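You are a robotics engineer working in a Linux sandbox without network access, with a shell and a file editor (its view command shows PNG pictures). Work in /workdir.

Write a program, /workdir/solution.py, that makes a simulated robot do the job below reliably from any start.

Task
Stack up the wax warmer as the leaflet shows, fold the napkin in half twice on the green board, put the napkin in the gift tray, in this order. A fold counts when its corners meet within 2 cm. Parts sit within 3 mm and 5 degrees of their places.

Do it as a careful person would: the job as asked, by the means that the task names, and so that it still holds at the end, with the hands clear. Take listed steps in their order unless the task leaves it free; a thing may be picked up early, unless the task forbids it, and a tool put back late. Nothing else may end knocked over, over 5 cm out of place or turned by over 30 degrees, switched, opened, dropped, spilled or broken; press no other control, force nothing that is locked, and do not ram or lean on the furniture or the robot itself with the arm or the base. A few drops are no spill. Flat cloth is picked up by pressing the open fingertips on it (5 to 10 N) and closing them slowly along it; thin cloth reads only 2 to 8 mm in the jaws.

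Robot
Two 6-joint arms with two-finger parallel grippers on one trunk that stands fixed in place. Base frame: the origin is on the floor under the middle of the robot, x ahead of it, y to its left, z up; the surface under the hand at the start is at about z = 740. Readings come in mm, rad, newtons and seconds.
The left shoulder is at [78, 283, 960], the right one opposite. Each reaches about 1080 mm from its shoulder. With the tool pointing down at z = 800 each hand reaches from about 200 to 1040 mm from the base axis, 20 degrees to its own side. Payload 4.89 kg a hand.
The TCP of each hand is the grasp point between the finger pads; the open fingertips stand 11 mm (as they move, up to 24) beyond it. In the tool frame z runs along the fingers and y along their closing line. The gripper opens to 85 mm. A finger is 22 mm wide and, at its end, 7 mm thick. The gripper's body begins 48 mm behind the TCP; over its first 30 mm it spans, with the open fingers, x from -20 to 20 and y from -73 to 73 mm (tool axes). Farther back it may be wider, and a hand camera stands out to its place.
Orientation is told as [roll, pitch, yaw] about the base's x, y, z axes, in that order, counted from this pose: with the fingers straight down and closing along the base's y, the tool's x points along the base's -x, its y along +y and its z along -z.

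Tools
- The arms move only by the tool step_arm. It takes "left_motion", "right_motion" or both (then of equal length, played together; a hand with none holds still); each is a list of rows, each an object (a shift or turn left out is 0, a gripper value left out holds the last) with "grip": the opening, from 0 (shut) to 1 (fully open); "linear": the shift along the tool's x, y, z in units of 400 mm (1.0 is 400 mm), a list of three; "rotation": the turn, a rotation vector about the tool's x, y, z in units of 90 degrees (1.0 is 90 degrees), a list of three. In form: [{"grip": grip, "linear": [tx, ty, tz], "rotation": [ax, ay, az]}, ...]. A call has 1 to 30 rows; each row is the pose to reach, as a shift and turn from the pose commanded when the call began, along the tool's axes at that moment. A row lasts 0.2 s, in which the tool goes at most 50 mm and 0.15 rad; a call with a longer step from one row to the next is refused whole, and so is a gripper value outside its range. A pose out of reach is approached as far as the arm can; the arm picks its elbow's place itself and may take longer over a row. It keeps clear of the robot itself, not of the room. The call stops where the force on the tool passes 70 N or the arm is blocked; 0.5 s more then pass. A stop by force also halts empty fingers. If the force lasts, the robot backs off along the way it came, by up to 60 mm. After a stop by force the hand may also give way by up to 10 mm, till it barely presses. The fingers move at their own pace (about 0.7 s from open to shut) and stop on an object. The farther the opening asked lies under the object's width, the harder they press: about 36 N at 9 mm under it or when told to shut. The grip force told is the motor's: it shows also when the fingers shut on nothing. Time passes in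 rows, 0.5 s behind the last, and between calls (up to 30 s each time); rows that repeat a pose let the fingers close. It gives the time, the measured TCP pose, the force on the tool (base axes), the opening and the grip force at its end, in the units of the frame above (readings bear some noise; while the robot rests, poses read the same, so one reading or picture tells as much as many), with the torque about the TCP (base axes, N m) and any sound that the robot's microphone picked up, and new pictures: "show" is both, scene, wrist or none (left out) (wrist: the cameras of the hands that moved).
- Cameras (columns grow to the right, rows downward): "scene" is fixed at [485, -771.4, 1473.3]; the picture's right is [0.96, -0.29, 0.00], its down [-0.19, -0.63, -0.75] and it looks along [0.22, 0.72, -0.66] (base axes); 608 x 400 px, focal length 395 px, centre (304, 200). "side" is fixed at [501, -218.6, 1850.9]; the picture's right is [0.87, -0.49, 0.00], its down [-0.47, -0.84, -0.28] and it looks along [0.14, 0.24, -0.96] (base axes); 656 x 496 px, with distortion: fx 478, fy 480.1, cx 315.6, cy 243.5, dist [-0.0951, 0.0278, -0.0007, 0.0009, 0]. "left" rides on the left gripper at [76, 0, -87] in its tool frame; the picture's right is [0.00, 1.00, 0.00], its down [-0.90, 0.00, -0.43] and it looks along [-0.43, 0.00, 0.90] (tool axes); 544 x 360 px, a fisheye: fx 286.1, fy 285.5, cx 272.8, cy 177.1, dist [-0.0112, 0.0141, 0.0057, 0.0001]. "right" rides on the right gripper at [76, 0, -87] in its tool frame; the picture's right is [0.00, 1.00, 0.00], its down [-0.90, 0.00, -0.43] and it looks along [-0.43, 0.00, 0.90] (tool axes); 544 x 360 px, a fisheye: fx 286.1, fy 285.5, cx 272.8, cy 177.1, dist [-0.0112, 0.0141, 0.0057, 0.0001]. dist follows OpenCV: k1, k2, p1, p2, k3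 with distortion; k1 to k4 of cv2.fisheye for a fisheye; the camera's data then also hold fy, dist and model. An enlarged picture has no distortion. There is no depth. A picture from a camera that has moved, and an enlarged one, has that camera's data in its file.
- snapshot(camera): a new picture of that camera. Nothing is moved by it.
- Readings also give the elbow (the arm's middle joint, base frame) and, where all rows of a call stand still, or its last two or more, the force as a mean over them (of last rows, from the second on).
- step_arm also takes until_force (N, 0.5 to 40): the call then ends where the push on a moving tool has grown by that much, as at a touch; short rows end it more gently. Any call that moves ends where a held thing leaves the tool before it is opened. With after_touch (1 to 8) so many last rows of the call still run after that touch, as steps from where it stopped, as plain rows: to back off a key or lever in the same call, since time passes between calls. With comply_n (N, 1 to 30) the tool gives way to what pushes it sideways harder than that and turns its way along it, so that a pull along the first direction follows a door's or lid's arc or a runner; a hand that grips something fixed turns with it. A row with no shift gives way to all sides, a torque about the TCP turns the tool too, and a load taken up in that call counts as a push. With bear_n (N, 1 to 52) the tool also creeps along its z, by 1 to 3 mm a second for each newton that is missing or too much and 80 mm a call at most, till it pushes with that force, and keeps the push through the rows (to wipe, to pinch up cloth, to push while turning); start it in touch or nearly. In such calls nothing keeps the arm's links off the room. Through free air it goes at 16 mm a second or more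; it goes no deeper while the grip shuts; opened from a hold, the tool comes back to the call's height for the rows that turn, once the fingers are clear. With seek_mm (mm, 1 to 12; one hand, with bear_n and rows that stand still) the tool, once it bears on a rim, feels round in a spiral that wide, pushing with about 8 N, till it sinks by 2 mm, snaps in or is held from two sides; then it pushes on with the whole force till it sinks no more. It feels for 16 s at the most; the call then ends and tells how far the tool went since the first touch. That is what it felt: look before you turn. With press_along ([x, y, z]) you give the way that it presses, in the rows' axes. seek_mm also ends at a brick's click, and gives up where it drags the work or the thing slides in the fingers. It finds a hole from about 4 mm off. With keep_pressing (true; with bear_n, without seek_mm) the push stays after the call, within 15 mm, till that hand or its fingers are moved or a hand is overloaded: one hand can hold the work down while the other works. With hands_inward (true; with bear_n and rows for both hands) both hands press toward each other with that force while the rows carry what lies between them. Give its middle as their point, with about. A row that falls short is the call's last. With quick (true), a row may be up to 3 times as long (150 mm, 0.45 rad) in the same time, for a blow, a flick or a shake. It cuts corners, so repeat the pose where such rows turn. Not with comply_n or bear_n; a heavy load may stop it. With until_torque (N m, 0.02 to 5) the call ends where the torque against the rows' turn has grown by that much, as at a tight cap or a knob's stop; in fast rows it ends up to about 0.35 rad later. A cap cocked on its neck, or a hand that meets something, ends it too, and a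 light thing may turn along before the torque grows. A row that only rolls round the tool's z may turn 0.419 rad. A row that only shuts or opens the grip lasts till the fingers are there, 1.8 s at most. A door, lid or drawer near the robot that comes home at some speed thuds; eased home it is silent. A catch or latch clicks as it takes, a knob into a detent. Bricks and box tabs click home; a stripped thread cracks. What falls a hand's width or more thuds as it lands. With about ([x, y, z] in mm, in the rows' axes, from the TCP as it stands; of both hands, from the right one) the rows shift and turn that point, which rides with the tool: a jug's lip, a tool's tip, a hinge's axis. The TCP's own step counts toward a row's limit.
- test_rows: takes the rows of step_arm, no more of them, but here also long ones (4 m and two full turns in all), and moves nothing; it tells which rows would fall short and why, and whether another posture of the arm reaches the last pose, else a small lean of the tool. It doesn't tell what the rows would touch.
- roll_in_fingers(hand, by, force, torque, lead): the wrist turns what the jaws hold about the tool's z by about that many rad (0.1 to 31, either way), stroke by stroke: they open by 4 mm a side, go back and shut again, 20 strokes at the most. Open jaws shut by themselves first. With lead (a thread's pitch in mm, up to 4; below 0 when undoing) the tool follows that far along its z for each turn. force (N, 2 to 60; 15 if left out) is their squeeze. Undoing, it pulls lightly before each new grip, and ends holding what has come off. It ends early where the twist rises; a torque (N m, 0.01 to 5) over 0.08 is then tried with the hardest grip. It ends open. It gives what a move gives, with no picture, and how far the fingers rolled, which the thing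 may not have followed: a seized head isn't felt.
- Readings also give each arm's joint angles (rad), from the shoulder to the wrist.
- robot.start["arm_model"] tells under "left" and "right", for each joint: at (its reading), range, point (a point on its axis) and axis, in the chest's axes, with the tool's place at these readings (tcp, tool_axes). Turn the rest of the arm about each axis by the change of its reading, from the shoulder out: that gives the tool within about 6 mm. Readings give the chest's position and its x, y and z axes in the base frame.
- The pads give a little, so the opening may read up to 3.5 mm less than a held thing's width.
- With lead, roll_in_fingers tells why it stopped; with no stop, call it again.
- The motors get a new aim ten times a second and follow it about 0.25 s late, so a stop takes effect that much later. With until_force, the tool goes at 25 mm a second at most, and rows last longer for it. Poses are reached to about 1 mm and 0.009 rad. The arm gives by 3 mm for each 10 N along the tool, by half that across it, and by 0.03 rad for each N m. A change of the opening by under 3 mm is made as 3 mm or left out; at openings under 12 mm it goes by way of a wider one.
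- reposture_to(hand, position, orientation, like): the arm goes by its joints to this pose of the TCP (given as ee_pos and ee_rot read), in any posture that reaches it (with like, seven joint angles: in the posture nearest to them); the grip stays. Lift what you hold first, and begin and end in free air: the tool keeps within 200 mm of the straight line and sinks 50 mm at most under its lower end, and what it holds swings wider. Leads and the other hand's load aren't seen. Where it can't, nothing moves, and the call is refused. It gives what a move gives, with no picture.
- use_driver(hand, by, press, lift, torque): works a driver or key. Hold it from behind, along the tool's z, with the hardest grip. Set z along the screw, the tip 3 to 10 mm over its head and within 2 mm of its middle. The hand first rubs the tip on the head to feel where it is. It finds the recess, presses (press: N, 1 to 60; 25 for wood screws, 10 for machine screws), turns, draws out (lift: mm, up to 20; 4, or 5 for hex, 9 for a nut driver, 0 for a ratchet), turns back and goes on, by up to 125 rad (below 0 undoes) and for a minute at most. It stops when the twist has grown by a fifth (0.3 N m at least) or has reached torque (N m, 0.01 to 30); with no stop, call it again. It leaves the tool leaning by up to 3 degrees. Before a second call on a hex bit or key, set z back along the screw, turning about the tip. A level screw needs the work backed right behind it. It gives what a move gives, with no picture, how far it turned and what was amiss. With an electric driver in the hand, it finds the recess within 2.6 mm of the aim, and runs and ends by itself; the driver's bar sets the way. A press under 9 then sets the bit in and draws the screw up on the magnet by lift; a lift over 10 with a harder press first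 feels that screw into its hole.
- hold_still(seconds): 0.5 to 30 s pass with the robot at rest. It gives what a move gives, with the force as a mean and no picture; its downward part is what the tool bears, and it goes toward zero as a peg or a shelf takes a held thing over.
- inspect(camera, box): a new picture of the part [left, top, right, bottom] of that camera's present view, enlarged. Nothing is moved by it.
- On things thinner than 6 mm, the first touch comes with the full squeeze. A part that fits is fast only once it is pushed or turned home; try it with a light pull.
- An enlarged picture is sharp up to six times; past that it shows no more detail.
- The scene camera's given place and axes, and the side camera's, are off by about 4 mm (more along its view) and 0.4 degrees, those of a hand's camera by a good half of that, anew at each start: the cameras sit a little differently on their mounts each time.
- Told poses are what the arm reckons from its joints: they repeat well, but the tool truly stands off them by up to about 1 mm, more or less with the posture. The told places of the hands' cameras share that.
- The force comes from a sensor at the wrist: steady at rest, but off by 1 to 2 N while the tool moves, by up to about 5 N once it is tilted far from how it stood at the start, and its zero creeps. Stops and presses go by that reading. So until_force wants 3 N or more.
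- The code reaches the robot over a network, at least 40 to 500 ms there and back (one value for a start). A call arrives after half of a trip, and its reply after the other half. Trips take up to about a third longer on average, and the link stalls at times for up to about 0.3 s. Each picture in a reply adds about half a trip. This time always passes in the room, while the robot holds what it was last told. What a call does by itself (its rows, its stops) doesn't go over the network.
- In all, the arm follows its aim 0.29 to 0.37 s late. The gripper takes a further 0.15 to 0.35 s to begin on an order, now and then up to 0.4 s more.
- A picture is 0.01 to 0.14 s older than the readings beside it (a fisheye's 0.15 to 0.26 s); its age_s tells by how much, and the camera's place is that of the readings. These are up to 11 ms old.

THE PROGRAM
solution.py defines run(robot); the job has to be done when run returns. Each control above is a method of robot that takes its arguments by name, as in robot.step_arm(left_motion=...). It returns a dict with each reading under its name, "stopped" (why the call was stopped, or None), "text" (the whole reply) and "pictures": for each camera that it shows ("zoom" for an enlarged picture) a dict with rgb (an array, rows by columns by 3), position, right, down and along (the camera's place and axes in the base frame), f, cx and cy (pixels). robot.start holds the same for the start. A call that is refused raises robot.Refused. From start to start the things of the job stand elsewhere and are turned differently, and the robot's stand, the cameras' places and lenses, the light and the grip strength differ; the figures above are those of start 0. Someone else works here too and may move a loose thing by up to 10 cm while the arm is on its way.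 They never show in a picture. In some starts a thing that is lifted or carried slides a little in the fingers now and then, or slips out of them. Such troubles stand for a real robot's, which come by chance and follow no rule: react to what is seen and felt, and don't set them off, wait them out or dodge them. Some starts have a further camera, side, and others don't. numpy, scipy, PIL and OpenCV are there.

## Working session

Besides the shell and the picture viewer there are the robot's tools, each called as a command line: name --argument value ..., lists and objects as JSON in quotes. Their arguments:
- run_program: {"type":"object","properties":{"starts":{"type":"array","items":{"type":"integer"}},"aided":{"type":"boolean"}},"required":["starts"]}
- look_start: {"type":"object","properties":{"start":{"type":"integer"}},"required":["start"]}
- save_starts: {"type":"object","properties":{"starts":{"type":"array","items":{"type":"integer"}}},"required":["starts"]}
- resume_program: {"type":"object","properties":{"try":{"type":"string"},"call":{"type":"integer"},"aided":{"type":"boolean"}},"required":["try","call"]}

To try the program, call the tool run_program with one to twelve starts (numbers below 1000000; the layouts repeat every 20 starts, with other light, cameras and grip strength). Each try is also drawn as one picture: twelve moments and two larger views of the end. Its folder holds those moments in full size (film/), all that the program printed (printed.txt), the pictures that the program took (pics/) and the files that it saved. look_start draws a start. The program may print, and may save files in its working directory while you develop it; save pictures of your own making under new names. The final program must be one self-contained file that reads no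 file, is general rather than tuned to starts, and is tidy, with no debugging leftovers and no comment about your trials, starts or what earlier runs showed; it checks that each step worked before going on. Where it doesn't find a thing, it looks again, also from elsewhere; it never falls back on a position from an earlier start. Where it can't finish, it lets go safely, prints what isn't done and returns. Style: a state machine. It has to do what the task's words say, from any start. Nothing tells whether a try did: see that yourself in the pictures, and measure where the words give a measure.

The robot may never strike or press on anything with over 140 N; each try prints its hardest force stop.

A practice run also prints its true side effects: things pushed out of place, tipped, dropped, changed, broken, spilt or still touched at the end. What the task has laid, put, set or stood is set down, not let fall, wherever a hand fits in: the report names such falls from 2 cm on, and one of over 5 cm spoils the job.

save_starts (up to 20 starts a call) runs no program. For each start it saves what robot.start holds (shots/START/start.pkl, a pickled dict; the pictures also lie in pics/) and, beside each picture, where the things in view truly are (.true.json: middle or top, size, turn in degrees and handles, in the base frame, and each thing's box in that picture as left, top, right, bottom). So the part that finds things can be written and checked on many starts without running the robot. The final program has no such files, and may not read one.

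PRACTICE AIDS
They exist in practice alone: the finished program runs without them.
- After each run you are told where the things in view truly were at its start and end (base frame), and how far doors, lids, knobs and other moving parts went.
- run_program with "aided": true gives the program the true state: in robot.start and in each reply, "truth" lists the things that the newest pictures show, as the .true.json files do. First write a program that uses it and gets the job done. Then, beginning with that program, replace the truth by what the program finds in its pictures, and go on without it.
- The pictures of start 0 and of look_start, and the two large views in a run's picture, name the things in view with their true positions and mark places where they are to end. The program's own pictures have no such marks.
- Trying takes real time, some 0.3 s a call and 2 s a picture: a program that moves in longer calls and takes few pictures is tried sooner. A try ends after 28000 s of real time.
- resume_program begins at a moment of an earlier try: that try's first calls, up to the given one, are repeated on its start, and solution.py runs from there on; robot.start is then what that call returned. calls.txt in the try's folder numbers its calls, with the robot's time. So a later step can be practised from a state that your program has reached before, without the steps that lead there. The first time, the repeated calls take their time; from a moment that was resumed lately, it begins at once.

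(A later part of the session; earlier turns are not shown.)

run_program --starts '[4022,4010,4000,4001,4003,4004,4005,4006,4007,4008,4009,4011]'

```text
start 4022: the program ran to its end; ended at 710 s after 377 calls; force stops 0; side effects: none; picture: runs/125_start4022/film.png
truly, at the start (base frame, mm): warmer foot middle [743.0, 181.0, 750.0], turned 16.0 degrees; tealight cup middle [598.0, 156.0, 749.0], turned 165.0 degrees; tealight middle [848.0, 404.0, 756.0], turned -18.0 degrees; warmer sleeve middle [710.0, 287.0, 775.0], turned -91.0 degrees; copper collar middle [896.0, 222.0, 749.0], turned 101.0 degrees; melting dish middle [928.0, 312.0, 750.0], turned 38.0 degrees; wax tart middle [628.0, 260.0, 748.0], turned 148.0 degrees; pierced dome middle [624.0, 411.0, 760.0], turned 13.0 degrees; napkin middle [749.0, -82.0, 744.0], its own corners [[588.0, 46.0, 745.0], [619.0, -233.0, 745.0], [902.0, -206.0, 745.0], [870.0, 74.0, 745.0]], 100% lying open; green board top [760.0, -70.0, 744.0], turned -90.0 degrees; gift tray top [684.0, -377.0, 745.0], turned -92.0 degrees; gift tray middle [684.0, -377.0, 751.0], turned -92.0 degrees; wax tablet middle [755.0, 670.0, 789.0], turned -82.0 degrees
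truly, at the end (base frame, mm): warmer foot middle [744.0, 181.0, 750.0], turned 16.0 degrees; tealight cup middle [744.0, 181.0, 758.0], turned 165.0 degrees; tealight middle [744.0, 181.0, 769.0], turned -18.0 degrees; warmer sleeve middle [743.0, 181.0, 789.0], turned -91.0 degrees; copper collar middle [744.0, 181.0, 826.0], turned 101.0 degrees; melting dish middle [743.0, 180.0, 839.0], turned 38.0 degrees; wax tart middle [742.0, 181.0, 849.0], turned 146.0 degrees; pierced dome middle [743.0, 181.0, 863.0], turned 13.0 degrees; napkin middle [681.0, -378.0, 748.0], its own corners [[613.0, -304.0, 749.0], [617.0, -309.0, 746.0], [625.0, -305.0, 747.0], [623.0, -303.0, 748.0]], 27% lying open; green board top [760.0, -70.0, 744.0], turned -90.0 degrees; gift tray top [684.0, -377.0, 745.0], turned -92.0 degrees; gift tray middle [684.0, -377.0, 751.0], turned -92.0 degrees; wax tablet middle [755.0, 670.0, 789.0], turned -82.0 degrees
Done: stack the wax warmer
Done: fold the napkin twice
Done: put the napkin in the gift tray

start 4010: the program ran to its end; ended at 676 s after 360 calls; force stops 0; side effects: none; picture: runs/125_start4010/film.png
truly, at the start (base frame, mm): warmer foot middle [633.0, 242.0, 750.0], turned 112.0 degrees; tealight cup middle [524.0, 439.0, 749.0], turned -129.0 degrees; tealight middle [470.0, 275.0, 756.0], turned 38.0 degrees; warmer sleeve middle [775.0, 291.0, 775.0], turned -74.0 degrees; copper collar middle [683.0, 357.0, 749.0], turned -85.0 degrees; melting dish middle [802.0, 190.0, 750.0], turned 80.0 degrees; wax tart middle [647.0, 528.0, 748.0], turned 32.0 degrees; pierced dome middle [782.0, 395.0, 760.0], turned -149.0 degrees; napkin middle [598.0, -9.0, 744.0], its own corners [[453.0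, 138.0, 745.0], [451.0, -144.0, 745.0], [735.0, -151.0, 745.0], [736.0, 131.0, 745.0]], 100% lying open; green board top [610.0, -20.0, 744.0], turned -90.0 degrees; gift tray top [586.0, -322.0, 745.0], turned -87.0 degrees; wax tablet middle [605.0, 720.0, 789.0], turned -82.0 degrees; gift tray middle [586.0, -322.0, 751.0], turned -87.0 degrees; folded class t-shirt middle [652.0, 727.0, 771.0], turned -89.0 degrees; folded class t-shirt middle [644.0, 719.0, 750.0], turned -91.0 degrees
truly, at the end (base frame, mm): warmer foot middle [634.0, 242.0, 750.0], turned 112.0 degrees; tealight cup middle [634.0, 242.0, 758.0], turned -129.0 degrees; tealight middle [634.0, 242.0, 769.0], turned 37.0 degrees; warmer sleeve middle [634.0, 242.0, 789.0], turned -74.0 degrees; copper collar middle [633.0, 242.0, 826.0], turned -85.0 degrees; melting dish middle [633.0, 242.0, 839.0], turned 80.0 degrees; wax tart middle [634.0, 243.0, 849.0], turned 33.0 degrees; pierced dome middle [633.0, 243.0, 863.0], turned -149.0 degrees; napkin middle [592.0, -320.0, 748.0], its own corners [[520.0, -250.0, 748.0], [525.0, -252.0, 746.0], [532.0, -249.0, 747.0], [529.0, -250.0, 747.0]], 27% lying open; green board top [610.0, -20.0, 744.0], turned -90.0 degrees; gift tray top [587.0, -322.0, 745.0], turned -87.0 degrees; gift tray middle [587.0, -322.0, 751.0], turned -87.0 degrees; folded class t-shirt middle [652.0, 727.0, 771.0], turned -89.0 degrees; folded class t-shirt middle [644.0, 719.0, 750.0], turned -91.0 degrees
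Done: stack the wax warmer
Done: fold the napkin twice
Done: put the napkin in the gift tray

start 4000: the program ran to its end; ended at 698 s after 430 calls; force stops 0; side effects: none; picture: runs/125_start4000/film.png
truly, at the start (base frame, mm): warmer foot middle [702.0, 433.0, 750.0], turned 111.0 degrees; tealight cup middle [564.0, 177.0, 749.0], turned 138.0 degrees; tealight middle [778.0, 253.0, 756.0], turned -109.0 degrees; warmer sleeve middle [638.0, 257.0, 775.0], turned 92.0 degrees; copper collar middle [695.0, 149.0, 749.0], turned 168.0 degrees; melting dish middle [902.0, 403.0, 750.0], turned 56.0 degrees; wax tart middle [555.0, 357.0, 748.0], turned -51.0 degrees; pierced dome middle [906.0, 193.0, 760.0], turned -110.0 degrees; napkin middle [685.0, -92.0, 744.0], its own corners [[536.0, 50.0, 745.0], [542.0, -231.0, 745.0], [826.0, -229.0, 745.0], [819.0, 52.0, 745.0]], 100% lying open; green board top [710.0, -70.0, 744.0], turned -90.0 degrees; gift tray top [711.0, -386.0, 745.0], turned -88.0 degrees; wax tablet middle [705.0, 670.0, 789.0], turned -82.0 degrees; folded class t-shirt middle [752.0, 677.0, 771.0], turned -89.0 degrees; folded class t-shirt middle [744.0, 669.0, 750.0], turned -91.0 degrees
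truly, at the end (base frame, mm): warmer foot middle [703.0, 433.0, 750.0], turned 111.0 degrees; tealight cup middle [703.0, 433.0, 758.0], turned 136.0 degrees; tealight middle [702.0, 433.0, 769.0], turned -106.0 degrees; warmer sleeve middle [703.0, 433.0, 789.0], turned 95.0 degrees; copper collar middle [703.0, 434.0, 826.0], turned 168.0 degrees; melting dish middle [703.0, 434.0, 839.0], turned 55.0 degrees; wax tart middle [703.0, 433.0, 849.0], turned -51.0 degrees; pierced dome middle [703.0, 434.0, 863.0], turned -109.0 degrees; napkin middle [713.0, -387.0, 748.0], its own corners [[643.0, -316.0, 748.0], [648.0, -319.0, 746.0], [655.0, -316.0, 747.0], [652.0, -315.0, 748.0]], 28% lying open; green board top [710.0, -70.0, 744.0], turned -90.0 degrees; gift tray top [711.0, -386.0, 745.0], turned -88.0 degrees; gift tray middle [711.0, -386.0, 751.0], turned -88.0 degrees; wax tablet middle [705.0, 670.0, 789.0], turned -82.0 degrees; folded class t-shirt middle [752.0, 677.0, 771.0], turned -89.0 degrees; folded class t-shirt middle [744.0, 669.0, 750.0], turned -91.0 degrees
Done: stack the wax warmer
Done: fold the napkin twice
Done: put the napkin in the gift tray

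start 4001: the program ran to its end; ended at 599 s after 346 calls; force stops 0; side effects: none; picture: runs/125_start4001/film.png
truly, at the start (base frame, mm): warmer foot middle [736.0, 329.0, 750.0], turned 72.0 degrees; tealight cup middle [767.0, 620.0, 749.0], turned 41.0 degrees; tealight middle [591.0, 537.0, 756.0], turned -24.0 degrees; warmer sleeve middle [611.0, 356.0, 775.0], turned 21.0 degrees; copper collar middle [894.0, 340.0, 749.0], turned 63.0 degrees; melting dish middle [899.0, 557.0, 750.0], turned 68.0 degrees; wax tart middle [640.0, 441.0, 748.0], turned -170.0 degrees; pierced dome middle [812.0, 477.0, 760.0], turned 91.0 degrees; napkin middle [730.0, 75.0, 744.0], its own corners [[581.0, 217.0, 745.0], [587.0, -64.0, 745.0], [871.0, -62.0, 745.0], [864.0, 219.0, 745.0]], 100% lying open; green board top [710.0, 80.0, 744.0], turned -90.0 degrees; gift tray top [674.0, -235.0, 745.0], turned -93.0 degrees; gift tray middle [674.0, -235.0, 751.0], turned -93.0 degrees
truly, at the end (base frame, mm): warmer foot middle [736.0, 323.0, 750.0], turned 73.0 degrees; tealight cup middle [736.0, 323.0, 758.0], turned 43.0 degrees; tealight middle [736.0, 323.0, 769.0], turned -23.0 degrees; warmer sleeve middle [736.0, 322.0, 789.0], turned 20.0 degrees; copper collar middle [736.0, 322.0, 826.0], turned 63.0 degrees; melting dish middle [736.0, 323.0, 839.0], turned 73.0 degrees; wax tart middle [737.0, 323.0, 849.0], turned -170.0 degrees; pierced dome middle [736.0, 323.0, 863.0], turned 91.0 degrees; napkin middle [676.0, -233.0, 748.0], its own corners [[613.0, -155.0, 748.0], [616.0, -160.0, 746.0], [625.0, -157.0, 747.0], [622.0, -155.0, 748.0]], 27% lying open; green board top [710.0, 80.0, 744.0], turned -90.0 degrees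; gift tray top [674.0, -235.0, 745.0], turned -93.0 degrees; gift tray middle [674.0, -235.0, 751.0], turned -93.0 degrees
Done: stack the wax warmer
Done: fold the napkin twice
Done: put the napkin in the gift tray

start 4003: the program ran to its end; ended at 616 s after 346 calls; force stops 0; side effects: none; picture: runs/125_start4003/film.png
truly, at the start (base frame, mm): warmer foot middle [571.0, 376.0, 750.0], turned 90.0 degrees; tealight cup middle [702.0, 510.0, 749.0], turned -156.0 degrees; tealight middle [561.0, 591.0, 756.0], turned 104.0 degrees; warmer sleeve middle [859.0, 506.0, 775.0], turned -115.0 degrees; copper collar middle [678.0, 359.0, 749.0], turned -174.0 degrees; melting dish middle [797.0, 358.0, 750.0], turned -168.0 degrees; wax tart middle [631.0, 508.0, 748.0], turned -3.0 degrees; pierced dome middle [765.0, 609.0, 760.0], turned 167.0 degrees; napkin middle [693.0, 104.0, 744.0], its own corners [[541.0, 243.0, 745.0], [553.0, -38.0, 745.0], [837.0, -30.0, 745.0], [824.0, 251.0, 745.0]], 100% lying open; green board top [710.0, 80.0, 744.0], turned -90.0 degrees; gift tray top [722.0, -231.0, 745.0], turned -90.0 degrees; gift tray middle [722.0, -231.0, 751.0], turned -90.0 degrees; wax tablet middle [705.0, 820.0, 789.0], turned -82.0 degrees; folded class t-shirt middle [752.0, 827.0, 771.0], turned -89.0 degrees; folded class t-shirt middle [744.0, 819.0, 750.0], turned -91.0 degrees
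truly, at the end (base frame, mm): warmer foot middle [570.0, 376.0, 750.0], turned 90.0 degrees; tealight cup middle [570.0, 376.0, 758.0], turned -157.0 degrees; tealight middle [570.0, 376.0, 769.0], turned 103.0 degrees; warmer sleeve middle [570.0, 376.0, 789.0], turned -115.0 degrees; copper collar middle [569.0, 376.0, 826.0], turned 156.0 degrees; melting dish middle [570.0, 376.0, 839.0], turned -168.0 degrees; wax tart middle [571.0, 376.0, 849.0], turned -3.0 degrees; pierced dome middle [571.0, 376.0, 863.0], turned 166.0 degrees; napkin middle [724.0, -232.0, 748.0], its own corners [[656.0, -157.0, 748.0], [658.0, -163.0, 746.0], [666.0, -160.0, 747.0], [664.0, -158.0, 748.0]], 28% lying open; green board top [710.0, 80.0, 744.0], turned -90.0 degrees; gift tray top [722.0, -231.0, 745.0], turned -90.0 degrees; gift tray middle [722.0, -231.0, 751.0], turned -90.0 degrees
Done: stack the wax warmer
Done: fold the napkin twice
Done: put the napkin in the gift tray

start 4004: the program ran to its end; ended at 568 s after 346 calls; force stops 0; side effects: none; picture: runs/125_start4004/film.png
truly, at the start (base frame, mm): warmer foot middle [710.0, 198.0, 750.0], turned -101.0 degrees; tealight cup middle [586.0, 279.0, 749.0], turned 157.0 degrees; tealight middle [853.0, 237.0, 756.0], turned 144.0 degrees; warmer sleeve middle [808.0, 434.0, 775.0], turned -10.0 degrees; copper collar middle [771.0, 308.0, 749.0], turned -12.0 degrees; melting dish middle [863.0, 341.0, 750.0], turned 36.0 degrees; wax tart middle [526.0, 217.0, 748.0], turned 88.0 degrees; pierced dome middle [598.0, 404.0, 760.0], turned 116.0 degrees; napkin middle [735.0, -79.0, 744.0], its own corners [[593.0, 70.0, 745.0], [585.0, -211.0, 745.0], [869.0, -223.0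, 745.0], [876.0, 58.0, 745.0]], 100% lying open; green board top [710.0, -70.0, 744.0], turned -90.0 degrees; gift tray top [743.0, -371.0, 745.0], turned -91.0 degrees; gift tray middle [743.0, -371.0, 751.0], turned -91.0 degrees; wax tablet middle [705.0, 670.0, 789.0], turned -82.0 degrees; folded class t-shirt middle [752.0, 677.0, 771.0], turned -89.0 degrees; folded class t-shirt middle [744.0, 669.0, 750.0], turned -91.0 degrees
truly, at the end (base frame, mm): warmer foot middle [710.0, 202.0, 750.0], turned -101.0 degrees; tealight cup middle [710.0, 203.0, 758.0], turned 158.0 degrees; tealight middle [710.0, 203.0, 769.0], turned 145.0 degrees; warmer sleeve middle [710.0, 203.0, 789.0], turned -10.0 degrees; copper collar middle [710.0, 204.0, 826.0], turned -10.0 degrees; melting dish middle [710.0, 203.0, 839.0], turned 36.0 degrees; wax tart middle [711.0, 203.0, 849.0], turned 88.0 degrees; pierced dome middle [710.0, 203.0, 863.0], turned 115.0 degrees; napkin middle [745.0, -371.0, 748.0], its own corners [[679.0, -297.0, 748.0], [682.0, -300.0, 746.0], [691.0, -297.0, 747.0], [687.0, -296.0, 748.0]], 28% lying open; green board top [710.0, -70.0, 744.0], turned -90.0 degrees; gift tray top [743.0, -371.0, 745.0], turned -91.0 degrees; gift tray middle [743.0, -371.0, 751.0], turned -91.0 degrees; wax tablet middle [705.0, 670.0, 789.0], turned -82.0 degrees; folded class t-shirt middle [752.0, 677.0, 771.0], turned -89.0 degrees; folded class t-shirt middle [744.0, 669.0, 750.0], turned -91.0 degrees
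Done: stack the wax warmer
Done: fold the napkin twice
Done: put the napkin in the gift tray

start 4005: the program ran to its end; ended at 611 s after 347 calls; force stops 0; side effects: none; picture: runs/125_start4005/film.png
truly, at the start (base frame, mm): warmer foot middle [593.0, 191.0, 750.0], turned -23.0 degrees; tealight cup middle [488.0, 136.0, 749.0], turned 76.0 degrees; tealight middle [547.0, 314.0, 756.0], turned 45.0 degrees; warmer sleeve middle [652.0, 431.0, 775.0], turned 28.0 degrees; copper collar middle [773.0, 224.0, 749.0], turned -44.0 degrees; melting dish middle [819.0, 115.0, 750.0], turned -3.0 degrees; wax tart middle [730.0, 115.0, 748.0], turned -89.0 degrees; pierced dome middle [810.0, 401.0, 760.0], turned -162.0 degrees; napkin middle [630.0, -131.0, 744.0], its own corners [[488.0, 18.0, 745.0], [481.0, -263.0, 745.0], [764.0, -275.0, 745.0], [771.0, 6.0, 745.0]], 100% lying open; green board top [660.0, -120.0, 744.0], turned -90.0 degrees; gift tray top [609.0, -428.0, 745.0], turned -96.0 degrees; gift tray middle [609.0, -428.0, 751.0], turned -96.0 degrees; warmer leaflet middle [1022.0, 144.0, 873.0], turned -93.0 degrees; wax tablet middle [655.0, 620.0, 789.0], turned -82.0 degrees
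truly, at the end (base frame, mm): warmer foot middle [593.0, 191.0, 750.0], turned -23.0 degrees; tealight cup middle [593.0, 191.0, 758.0], turned 75.0 degrees; tealight middle [593.0, 191.0, 769.0], turned 46.0 degrees; warmer sleeve middle [593.0, 191.0, 789.0], turned 28.0 degrees; copper collar middle [592.0, 191.0, 826.0], turned -44.0 degrees; melting dish middle [592.0, 191.0, 839.0], turned -3.0 degrees; wax tart middle [593.0, 192.0, 849.0], turned -88.0 degrees; pierced dome middle [593.0, 191.0, 863.0], turned -163.0 degrees; napkin middle [610.0, -428.0, 748.0], its own corners [[550.0, -348.0, 748.0], [549.0, -354.0, 746.0], [560.0, -351.0, 747.0], [558.0, -349.0, 748.0]], 27% lying open; green board top [660.0, -120.0, 744.0], turned -90.0 degrees; gift tray top [609.0, -428.0, 745.0], turned -96.0 degrees; gift tray middle [609.0, -428.0, 751.0], turned -96.0 degrees; wax tablet middle [655.0, 620.0, 789.0], turned -82.0 degrees; folded class t-shirt middle [702.0, 627.0, 771.0], turned -89.0 degrees; folded class t-shirt middle [694.0, 619.0, 750.0], turned -91.0 degrees
Done: stack the wax warmer
Done: fold the napkin twice
Done: put the napkin in the gift tray

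start 4006: the program ran to its end; ended at 783 s after 401 calls; force stops 0; side effects: none; picture: runs/125_start4006/film.png
truly, at the start (base frame, mm): warmer foot middle [709.0, 308.0, 750.0], turned -37.0 degrees; tealight cup middle [599.0, 502.0, 749.0], turned -176.0 degrees; tealight middle [584.0, 269.0, 756.0], turned 93.0 degrees; warmer sleeve middle [700.0, 556.0, 775.0], turned -8.0 degrees; copper collar middle [850.0, 349.0, 749.0], turned -26.0 degrees; melting dish middle [605.0, 421.0, 750.0], turned -99.0 degrees; wax tart middle [778.0, 411.0, 748.0], turned 89.0 degrees; pierced dome middle [831.0, 536.0, 760.0], turned 85.0 degrees; napkin middle [736.0, 24.0, 744.0], its own corners [[586.0, 165.0, 745.0], [594.0, -116.0, 745.0], [878.0, -112.0, 745.0], [869.0, 169.0, 745.0]], 100% lying open; green board top [710.0, 30.0, 744.0], turned -90.0 degrees; gift tray top [684.0, -283.0, 745.0], turned -83.0 degrees; gift tray middle [684.0, -283.0, 751.0], turned -83.0 degrees
truly, at the end (base frame, mm): warmer foot middle [709.0, 307.0, 750.0], turned -37.0 degrees; tealight cup middle [708.0, 306.0, 758.0], turned -176.0 degrees; tealight middle [709.0, 306.0, 769.0], turned 93.0 degrees; warmer sleeve middle [709.0, 307.0, 789.0], turned -8.0 degrees; copper collar middle [709.0, 307.0, 826.0], turned -23.0 degrees; melting dish middle [709.0, 307.0, 839.0], turned -54.0 degrees; wax tart middle [710.0, 307.0, 849.0], turned 88.0 degrees; pierced dome middle [709.0, 306.0, 863.0], turned 84.0 degrees; napkin middle [687.0, -281.0, 748.0], its own corners [[611.0, -216.0, 749.0], [614.0, -220.0, 746.0], [621.0, -215.0, 746.0], [620.0, -214.0, 748.0]], 27% lying open; green board top [710.0, 30.0, 744.0], turned -90.0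 degrees; gift tray top [684.0, -283.0, 745.0], turned -83.0 degrees; gift tray middle [684.0, -283.0, 751.0], turned -83.0 degrees
Done: stack the wax warmer
Done: fold the napkin twice
Done: put the napkin in the gift tray

start 4007: the program ran to its end; ended at 736 s after 375 calls; force stops 0; side effects: none; picture: runs/125_start4007/film.png
truly, at the start (base frame, mm): warmer foot middle [636.0, 286.0, 750.0], turned -152.0 degrees; tealight cup middle [746.0, 153.0, 749.0], turned -97.0 degrees; tealight middle [785.0, 236.0, 756.0], turned 50.0 degrees; warmer sleeve middle [760.0, 330.0, 775.0], turned -53.0 degrees; copper collar middle [746.0, 481.0, 749.0], turned 53.0 degrees; melting dish middle [876.0, 267.0, 750.0], turned 101.0 degrees; wax tart middle [632.0, 447.0, 748.0], turned -145.0 degrees; pierced dome middle [875.0, 364.0, 760.0], turned 10.0 degrees; napkin middle [780.0, -79.0, 744.0], its own corners [[626.0, 58.0, 745.0], [642.0, -222.0, 745.0], [925.0, -212.0, 745.0], [909.0, 69.0, 745.0]], 100% lying open; green board top [760.0, -70.0, 744.0], turned -90.0 degrees; gift tray top [787.0, -393.0, 745.0], turned -84.0 degrees; gift tray middle [787.0, -393.0, 751.0], turned -84.0 degrees
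truly, at the end (base frame, mm): warmer foot middle [636.0, 285.0, 750.0], turned -152.0 degrees; tealight cup middle [635.0, 285.0, 758.0], turned -99.0 degrees; tealight middle [636.0, 284.0, 769.0], turned 70.0 degrees; warmer sleeve middle [636.0, 284.0, 789.0], turned -53.0 degrees; copper collar middle [636.0, 284.0, 826.0], turned 53.0 degrees; melting dish middle [636.0, 283.0, 839.0], turned 100.0 degrees; wax tart middle [638.0, 283.0, 849.0], turned -146.0 degrees; pierced dome middle [636.0, 284.0, 863.0], turned 10.0 degrees; napkin middle [794.0, -389.0, 748.0], its own corners [[723.0, -319.0, 748.0], [725.0, -324.0, 746.0], [734.0, -319.0, 747.0], [731.0, -319.0, 748.0]], 27% lying open; green board top [760.0, -70.0, 744.0], turned -90.0 degrees; gift tray top [787.0, -393.0, 745.0], turned -84.0 degrees; gift tray middle [787.0, -393.0, 751.0], turned -84.0 degrees; wax tablet middle [755.0, 670.0, 789.0], turned -82.0 degrees
Done: stack the wax warmer
Done: fold the napkin twice
Done: put the napkin in the gift tray

start 4008: the program ran to its end; ended at 625 s after 346 calls; force stops 0; side effects: none; picture: runs/125_start4008/film.png
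truly, at the start (base frame, mm): warmer foot middle [685.0, 350.0, 750.0], turned -18.0 degrees; tealight cup middle [679.0, 475.0, 749.0], turned -101.0 degrees; tealight middle [918.0, 487.0, 756.0], turned -168.0 degrees; warmer sleeve middle [579.0, 553.0, 775.0], turned -18.0 degrees; copper collar middle [809.0, 358.0, 749.0], turned -105.0 degrees; melting dish middle [906.0, 330.0, 750.0], turned -62.0 degrees; wax tart middle [562.0, 473.0, 748.0], turned -94.0 degrees; pierced dome middle [768.0, 543.0, 760.0], turned 84.0 degrees; napkin middle [699.0, 84.0, 744.0], its own corners [[570.0, 244.0, 745.0], [539.0, -35.0, 745.0], [820.0, -71.0, 745.0], [851.0, 209.0, 745.0]], 100% lying open; green board top [710.0, 80.0, 744.0], turned -90.0 degrees; gift tray top [734.0, -233.0, 745.0], turned -85.0 degrees; gift tray middle [734.0, -233.0, 751.0], turned -85.0 degrees
truly, at the end (base frame, mm): warmer foot middle [685.0, 349.0, 750.0], turned -18.0 degrees; tealight cup middle [685.0, 349.0, 758.0], turned -102.0 degrees; tealight middle [686.0, 349.0, 769.0], turned -169.0 degrees; warmer sleeve middle [685.0, 349.0, 789.0], turned -14.0 degrees; copper collar middle [686.0, 349.0, 826.0], turned -75.0 degrees; melting dish middle [686.0, 349.0, 839.0], turned -62.0 degrees; wax tart middle [686.0, 349.0, 849.0], turned -94.0 degrees; pierced dome middle [686.0, 349.0, 863.0], turned 80.0 degrees; napkin middle [735.0, -231.0, 748.0], its own corners [[663.0, -161.0, 748.0], [665.0, -168.0, 746.0], [673.0, -162.0, 747.0], [671.0, -161.0, 748.0]], 27% lying open; green board top [710.0, 80.0, 744.0], turned -90.0 degrees; gift tray top [734.0, -233.0, 745.0], turned -85.0 degrees; gift tray middle [734.0, -233.0, 751.0], turned -85.0 degrees
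Done: stack the wax warmer
Done: fold the napkin twice
Done: put the napkin in the gift tray

start 4009: the program ran to its end; ended at 593 s after 345 calls; force stops 0; side effects: none; picture: runs/125_start4009/film.png
truly, at the start (base frame, mm): warmer foot middle [758.0, 332.0, 750.0], turned -146.0 degrees; tealight cup middle [597.0, 308.0, 749.0], turned -103.0 degrees; tealight middle [688.0, 456.0, 756.0], turned -16.0 degrees; warmer sleeve middle [624.0, 563.0, 775.0], turned -122.0 degrees; copper collar middle [879.0, 326.0, 749.0], turned 35.0 degrees; melting dish middle [921.0, 452.0, 750.0], turned -92.0 degrees; wax tart middle [628.0, 374.0, 748.0], turned 143.0 degrees; pierced dome middle [803.0, 498.0, 760.0], turned 72.0 degrees; napkin middle [762.0, 63.0, 744.0], its own corners [[623.0, 215.0, 745.0], [610.0, -66.0, 745.0], [893.0, -84.0, 745.0], [906.0, 197.0, 745.0]], 100% lying open; green board top [760.0, 80.0, 744.0], turned -90.0 degrees; gift tray top [696.0, -245.0, 745.0], turned -94.0 degrees; gift tray middle [696.0, -245.0, 751.0], turned -94.0 degrees
truly, at the end (base frame, mm): warmer foot middle [758.0, 332.0, 750.0], turned -146.0 degrees; tealight cup middle [758.0, 332.0, 758.0], turned -103.0 degrees; tealight middle [757.0, 333.0, 769.0], turned -16.0 degrees; warmer sleeve middle [758.0, 332.0, 789.0], turned -122.0 degrees; copper collar middle [758.0, 332.0, 826.0], turned 5.0 degrees; melting dish middle [758.0, 332.0, 839.0], turned -92.0 degrees; wax tart middle [759.0, 332.0, 849.0], turned 144.0 degrees; pierced dome middle [758.0, 332.0, 863.0], turned 72.0 degrees; napkin middle [699.0, -246.0, 748.0], its own corners [[636.0, -169.0, 748.0], [637.0, -174.0, 746.0], [645.0, -171.0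, 747.0], [643.0, -169.0, 748.0]], 28% lying open; green board top [760.0, 80.0, 744.0], turned -90.0 degrees; gift tray top [696.0, -245.0, 745.0], turned -94.0 degrees; gift tray middle [696.0, -245.0, 751.0], turned -94.0 degrees
Done: stack the wax warmer
Done: fold the napkin twice
Done: put the napkin in the gift tray

start 4011: the program ran to its end; ended at 698 s after 374 calls; force stops 0; side effects: none; picture: runs/125_start4011/film.png
truly, at the start (base frame, mm): warmer foot middle [735.0, 266.0, 750.0], turned 47.0 degrees; tealight cup middle [675.0, 430.0, 749.0], turned -20.0 degrees; tealight middle [937.0, 512.0, 756.0], turned 103.0 degrees; warmer sleeve middle [665.0, 515.0, 775.0], turned -119.0 degrees; copper collar middle [874.0, 277.0, 749.0], turned 70.0 degrees; melting dish middle [787.0, 411.0, 750.0], turned -56.0 degrees; wax tart middle [609.0, 394.0, 748.0], turned 169.0 degrees; pierced dome middle [900.0, 426.0, 760.0], turned -139.0 degrees; napkin middle [732.0, 6.0, 744.0], its own corners [[588.0, 154.0, 745.0], [584.0, -128.0, 745.0], [868.0, -137.0, 745.0], [871.0, 145.0, 745.0]], 100% lying open; green board top [760.0, 30.0, 744.0], turned -90.0 degrees; gift tray top [743.0, -293.0, 745.0], turned -94.0 degrees; gift tray middle [743.0, -293.0, 751.0], turned -94.0 degrees
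truly, at the end (base frame, mm): warmer foot middle [735.0, 266.0, 750.0], turned 47.0 degrees; tealight cup middle [736.0, 266.0, 758.0], turned 20.0 degrees; tealight middle [736.0, 266.0, 769.0], turned 103.0 degrees; warmer sleeve middle [735.0, 267.0, 789.0], turned -119.0 degrees; copper collar middle [736.0, 267.0, 826.0], turned 70.0 degrees; melting dish middle [736.0, 267.0, 839.0], turned -56.0 degrees; wax tart middle [737.0, 267.0, 849.0], turned 169.0 degrees; pierced dome middle [736.0, 267.0, 863.0], turned -139.0 degrees; napkin middle [745.0, -295.0, 748.0], its own corners [[682.0, -217.0, 748.0], [681.0, -225.0, 746.0], [690.0, -221.0, 747.0], [690.0, -219.0, 748.0]], 27% lying open; green board top [760.0, 30.0, 744.0], turned -90.0 degrees; gift tray top [743.0, -294.0, 745.0], turned -94.0 degrees; gift tray middle [743.0, -294.0, 751.0], turned -94.0 degrees
Done: stack the wax warmer
Done: fold the napkin twice
Done: put the napkin in the gift tray
```

```bash
cd /workdir; ls runs/125_start4007 runs/125_start4007/film; tail -5 runs/125_start4007/printed.txt; sed -n 590,880p solution.py
```

```text
runs/125_start4007:
calls.txt
film
film.png
pics
printed.txt
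solution.py

runs/125_start4007/film:
00_0s.png
01_23s.png
02_58s.png
03_83s.png
04_123s.png
05_172s.png
06_218s.png
07_304s.png
08_380s.png
09_478s.png
10_666s.png
11_736s.png
Done: stack the wax warmer
Done: fold the napkin twice
Done: put the napkin in the gift tray
    @property
    def safe_level(self):
        """A height of the TCP at which an empty hand passes over the whole warmer."""
        return self.table + 195

    @property
    def detour(self):
        return at(self.DETOURS[self.attempt % len(self.DETOURS)], 0)

    def parked(self, hand):
        return {hand: (np.array([480, 440 * SIDE[hand], self.table + 270]), down(), WIDE)}

    def look_from(self, hand, point, lean=0.):
        """A picture from high over the table; it does no harm if the hand stops a little short."""
        if self.rig.tcp(hand)[2] < self.safe_level - 5:
            self.rig.shift([hand], UP * (self.safe_level - self.rig.tcp(hand)[2]), step=30)
        self.rig.move({hand: (point, leaned_to_reach(hand, point, down(0, lean)), None)})
        return self.rig.look(hand)

    # ------------------------------------------------------------ finding the parts

    def views_of_parts(self):
        spots = ((600, 520, -10), (600, 360, -10), (600, 200, -10), (810, 200, 0), (810, 360, 0), (810, 520, 0))
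        return [self.look_from('left', at((x, y), self.table + 250) + self.detour, lean) for x, y, lean in spots]

    def find_foot(self):
        self.rig.travel({**self.parked('left'), **self.parked('right')}, self.safe_level)
        views, middle = self.views_of_parts(), at((730, 370), self.table)
        self.rig.cameras['left'].learn_table(views, plane(middle, 180, 180, 6))
        self.foot = find_parts(views, [FOOT], {}, middle, 340).get(FOOT)
        return self.find_foot if self.foot is None else self.calibrate

    def over_foot(self, height, yaw=0., gap=WIDE):
        tcp = self.foot + UP * height
        return {'left': (tcp, leaned_to_reach('left', tcp, down(yaw)), gap)}

    def calibrate(self):
        """Feel the table's height in the foot's recess, and learn how the camera sits on the hand."""
        rig = self.rig
        rig.travel(self.over_foot(125), self.safe_level)
        self.foot, quality = fit_part(rig.look('left'), FOOT, self.foot, 12)
        if quality < .5:
            return self.find_foot
        rig.go(self.over_foot(75, gap=0), step=15, dwell=3)
        floor = rig.feel('left', 65)
        views = []
        rig.go(self.over_foot(120, gap=None))
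        rig.grip(['left'], WIDE)
        for height, yaw in ((120, 0), (120, -80), (120, 80), (200, 0)):
            rig.go(self.over_foot(height, yaw))
            views.append(rig.zoom('left', self.foot + UP * 10, 66))
        if floor is None or fit_part(views[0], FOOT, self.foot, 9, 9)[1] < .5:
            return self.find_foot
        self.table = floor - CUP.seat
        mount, self.foot, misfit = solve_mount(views, at(self.foot, self.table))
        if misfit > 10:
            return self.calibrate
        rig.cameras['left'].mount = mount
        return self.survey

    def find_stack(self, views):
        top = list(self.stack)[-1]
        place = find_parts(views, [top], {}, self.foot + UP * top.seat, 140).get(top)
        if place is not None:
            self.foot = at(place, self.table)

    def survey(self):
        views, wanted = self.views_of_parts(), STACK[len(self.stack):]
        self.find_stack(views)
        self.loose = find_parts(views, wanted, {FOOT: self.foot}, at((730, 340), self.table), 370)
        if self.slipped_at is not None:
            return self.find_fallen
        enough = len(self.loose) == len(wanted) or (self.attempt and self.part in self.loose)
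        return self.aim if enough else self.survey

    def find_fallen(self):
        """A part that slipped out may have come to rest on something else."""
        part, spot = self.part, at(self.slipped_at, self.table)
        views = [self.look_from('left', spot + offset + self.detour / 2 + UP * 215)
                 for offset in ((-30, 0, 0), (60, 0, 0), (20, 70, 0), (20, -70, 0))]
        lifts = np.arange(0, self.slipped_at[2] - self.table + 1, 5)
        beside = {other: place for other, place in self.loose.items() if other is not part}
        place = find_parts(views, [part], {FOOT: self.foot, **beside}, spot, 130, lifts, .1).get(part)
        if place is None and part not in self.loose:
            return self.find_fallen
        self.loose[part] = self.loose[part] if place is None else place
        return self.aim

    # ------------------------------------------------------------ stacking

    def obstacles(self, with_stack=True):
        """All that stands around the part whose turn it is."""
        places = {part: place for part, place in self.loose.items() if part is not self.part}
        if with_stack:
            places.update({part: self.foot + offset for part, offset in self.stack.items()})
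        return [(place, part.radius, place[2] + part.height) for part, place in places.items()]

    def grasp_pose(self):
        """The grasp with the most room round the hand, as upright and as straight as will do."""
        part, place = self.part, self.loose[self.part]
        opening, obstacles = part.width + 22, self.obstacles(apart(place, self.foot) > 10)
        choices = []
        for yaw, lean in itertools.product(range(-90, 91, 10), range(-20, 36, 5)):
            axes = down(yaw, lean)
            tcp = tips_at(place + UP * part.hold, axes, part.width)
            ends = ((tcp, axes), (at(tcp, self.safe_level), axes), (at(self.foot, self.safe_level), down(0, lean)))
            if all(in_reach('left', *end) for end in ends):
                room = min(clearance(tcp + hand_points(opening) @ axes.T, obstacles), 12)
                choices.append((room - .04 * abs(yaw) - .3 * abs(lean), tcp, axes, opening, lean))
        if not choices:
            raise GiveUp('the %s is out of reach' % part.name)
        _, tcp, axes, opening, lean = max(choices, key=lambda choice: choice[0])
        self.hover_axes = down(0, lean)
        return tcp, axes, opening

    def aim(self):
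        """Look at the part from close above."""
        rig, part, place = self.rig, self.part, self.loose[self.part]
        tcp, axes, _ = self.grasp_pose()
        rig.travel({'left': (at(tcp, place[2] + part.rims[0][1] + 85), axes, WIDE)}, self.safe_level)
        view = rig.zoom('left', place + UP * part.height / 2, part.radius + 30)
        seen, quality = fit_part(view, part, place, 12, 0 if place[2] == self.table else 4.5)
        if quality < (.3 if self.perched else .45):
            return self.survey
        self.loose[part] = seen
        return self.aim if apart(seen, place) > 9 else self.grasp

    def grasp(self):
        """Come down gently, see that the part is still between the fingers unless it is hidden there, and take it."""
        rig, part, place, perched = self.rig, self.part, self.loose[self.part], self.perched
        tcp, axes, opening = self.grasp_pose()
        above = {'left': (at(tcp, rig.tcp('left')[2]), axes, opening)}
        if np.trace(axes.T @ rig.axes('left')) < 2.9:
            rig.travel(above, self.safe_level)
        rig.go(above, dwell=2)
        if rig.move({'left': (tcp, axes, None)}, step=10, until_force=5):
            if not perched or rig.tcp('left')[2] > tcp[2] + part.rims[0][1] - part.hold:
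                return self.survey
            rig.shift(['left'], UP * 3)
        view = rig.look('left')
        seen, quality = fit_part(view, part, place, 5)
        hidden = clearance(np.linspace(view.eye, place + UP * part.height, 30), self.obstacles()) < part.radius / 2
        if not (perched or hidden or self.attempt > 3) and (quality < .4 or apart(seen, place) > 4):
            return self.survey
        rig.grip(['left'], part.width - 12)
        if not self.holding():
            rig.grip(['left'], opening)
            return self.survey
        self.held = rig.axes('left').T @ (place - rig.tcp('left')) * (1, 0, 1)
        self.landings, self.slipped_at = 0, None
        if perched:
            return self.set_aside
        self.home = place
        return self.carry

    def holding(self):
        return abs(self.rig.gap('left') - self.part.width) < 4

    def lost_part(self):
        self.slipped_at, self.held = self.held_place(), None
        self.rig.grip(['left'], self.part.width + 12)
        return self.survey

    def hold_at(self, underside, axes):
        return {'left': (underside - axes @ self.held, axes, None)}

    def held_place(self):
        return self.rig.tcp('left') + self.rig.axes('left') @ self.held

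    def over_stack(self):
        """Where the held part's underside is when it hovers over the part that is to bear it."""
        bearer = [part for part in self.stack if part.radius > self.part.radius - 4][-1]
        top = max(part.seat + part.height for part in self.stack)
        return at(self.foot + self.stack[bearer] / 2, self.table + top + 8 + self.part.sag)

    def carrying_way(self, end, end_axes):
        """Poses that bring the held part to a place: low, and round other things rather than over them."""
        start, axes, obstacles = self.held_place(), self.rig.axes('left'), self.obstacles()
        twist = Rotation.from_matrix(end_axes @ axes.T).as_rotvec()
        shares = np.linspace(0, 1, 61)

        def turned(share):
            return Rotation.from_rotvec(share * twist).as_matrix() @ axes

        hand, rim = hand_points(self.part.width) - self.held, SPOKES[::8] * self.part.radius - UP * self.part.sag
        low = self.table + 15 + self.part.sag
        load = np.array([np.vstack([hand @ turned(share).T, rim]) for share in shares])

        def way_by(corner):
            legs = np.cumsum([0, apart(start, corner) + 1e-6, apart(corner, end) + 1e-6])
            way = resample([at(point, low) for point in (start, corner, end)], legs, len(shares))
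            lift = lift_needed(way[:, None] + load, obstacles)
            return legs[2] * (1 + 4 * np.mean(lift > 0)), way + UP * maximum_filter1d(lift, 3)[:, None]

        known = np.array([start, end, *(place for place, _, _ in obstacles)])
        corners = [(start + end) / 2, *itertools.product(*np.linspace(known.min(0), known.max(0), 9).T[:2])]
        way = min(map(way_by, corners), key=lambda choice: choice[0])[1]
        way[:, 2] = np.maximum(way[:, 2], (start[2] + 15) * (np.linalg.norm((way - start)[:, :2], axis=1) < 40))
        way = np.c_[np.vstack([start, way, end]), np.r_[0, shares, 1]]
        steps = np.diff(way, axis=0)
        rows = np.cumsum([0, *np.maximum(np.linalg.norm(steps[:, :3], axis=1) / 16, steps[:, 3] * length(twist) / .1)])
        return [(point[:3] - turned(point[3]) @ self.held, turned(point[3]), None)
                for point in resample(way, rows, math.ceil(rows[-1]) + 1)[1:]]

    def carry(self):
        trouble = self.rig.follow({'left': self.carrying_way(self.over_stack(), self.hover_axes)})
        if not self.holding():
            return self.lost_part()
        return self.carry if trouble else self.align

    def put_back(self):
        """Stand the held part where it was taken from. Tells whether it stayed in the fingers till then."""
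        rig = self.rig
        rig.follow({'left': self.carrying_way(self.home + UP * 25, rig.axes('left'))})
        if not self.holding():
            return False
        rig.shift(['left'], UP * (self.table - 12 - self.held_place()[2]), step=5, until_force=4)
        self.loose[self.part], self.held = at(self.held_place(), self.table), None
        rig.grip(['left'], self.part.width + 16)
        return True

    def set_aside(self):
        """A part that may sit askew in the fingers is stood on the table and taken anew."""
        return self.aim if self.put_back() else self.lost_part()

    def align(self):
        """See the held part and the foot in one picture, and bring the one over the other."""
        rig, part = self.rig, self.part
        view = rig.zoom('left', self.held_place() + UP * (part.rims[0][1] / 2 - 20), 72)
        if not self.holding():
            return self.lost_part()
        foot, quality = fit_part(view, FOOT, self.foot, 9, near_half=True)
        if quality < .55:
            self.find_stack([self.look_from('left', self.foot + offset + UP * 260)
                             for offset in (AHEAD * -60, LEFT * 70, LEFT * -70, AHEAD * 70)])
            return self.carry
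        self.foot = foot
        free, free_quality = max((fit_part(view, part, self.held_place() - UP * slide, 4.5, 1.5)
                                  for slide in np.arange(0, part.sag + 9, 4)), key=lambda fit: fit[1])
        kept = self.held_place() + view.tool[:, 1] * ((free - self.held_place()) @ view.tool[:, 1])
        self.has_slid = free_quality > fit_part(view, part, kept, 0)[1] + .1
        self.held = view.tool.T @ ((free if self.has_slid else kept) - view.tcp)
        self.off_centre.append(self.held[1])
        rig.go(self.hold_at(self.over_stack() + at(self.NUDGES[self.landings], 0), self.hover_axes), dwell=2)
        return self.lower

    def lower(self):
        """Set the part down; the height at which it touches tells whether it is home."""
        rig, part, hover = self.rig, self.part, self.held_place()
        seat = self.table + part.seat
        rig.move(self.hold_at(at(hover, seat - 10), self.hover_axes), step=5, until_force=4)
        rig.settle()
        if not self.holding():
            return self.lost_part()
        high = self.held_place()[2] - seat
        self.seated = abs(high) < 2.8
        self.landings += 1
        wedged = part is DOME and self.landings >= 3 and 0 < high < 9.5 and not self.has_slid
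        if high >= 2.8 and not wedged:                # the dome binds in the fingers and drops home once let go
            rig.move(self.hold_at(hover, self.hover_axes), step=10)
            return self.align if self.landings < len(self.NUDGES) else self.set_aside
        rig.grip(['left'], part.width + 12)
        self.held = None
        rig.shift(['left'], UP * (part.height + 15), step=15)
        return self.check

    def see_on_stack(self, part, rise):
        """A part's place from the foot's, or None if it does not show on the stack."""
        seat = self.foot + UP * part.seat
        self.rig.go(self.over_foot(part.seat + part.rims[0][1] + 85), step=25)
        view = self.rig.zoom('left', seat - UP * part.seat / 4, 72)
        foot, foot_quality = fit_part(view, FOOT, self.foot, 9, near_half=True)
        place, quality = fit_part(view, part, foot + UP * part.seat, 6, rise)
        if min(foot_quality, quality + .1) < .55:
            return None
        self.foot = foot
        return place - foot

    def check(self):
        part = self.part
        offset = self.see_on_stack(part, 0 if self.seated else 7.5)
        if offset is None:
            self.slipped_at = self.foot + UP * (part.seat + 10)
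            return self.survey
        if length(offset[:2]) > 2.2 + .3 * self.attempt or offset[2] > part.seat + 2.8:
            self.loose[part] = self.foot + offset
            return self.grasp
        self.stack[part] = offset
        del self.loose[part]
        if len(self.stack) < len(STACK):
            return self.aim if self.part in self.loose else self.survey
```

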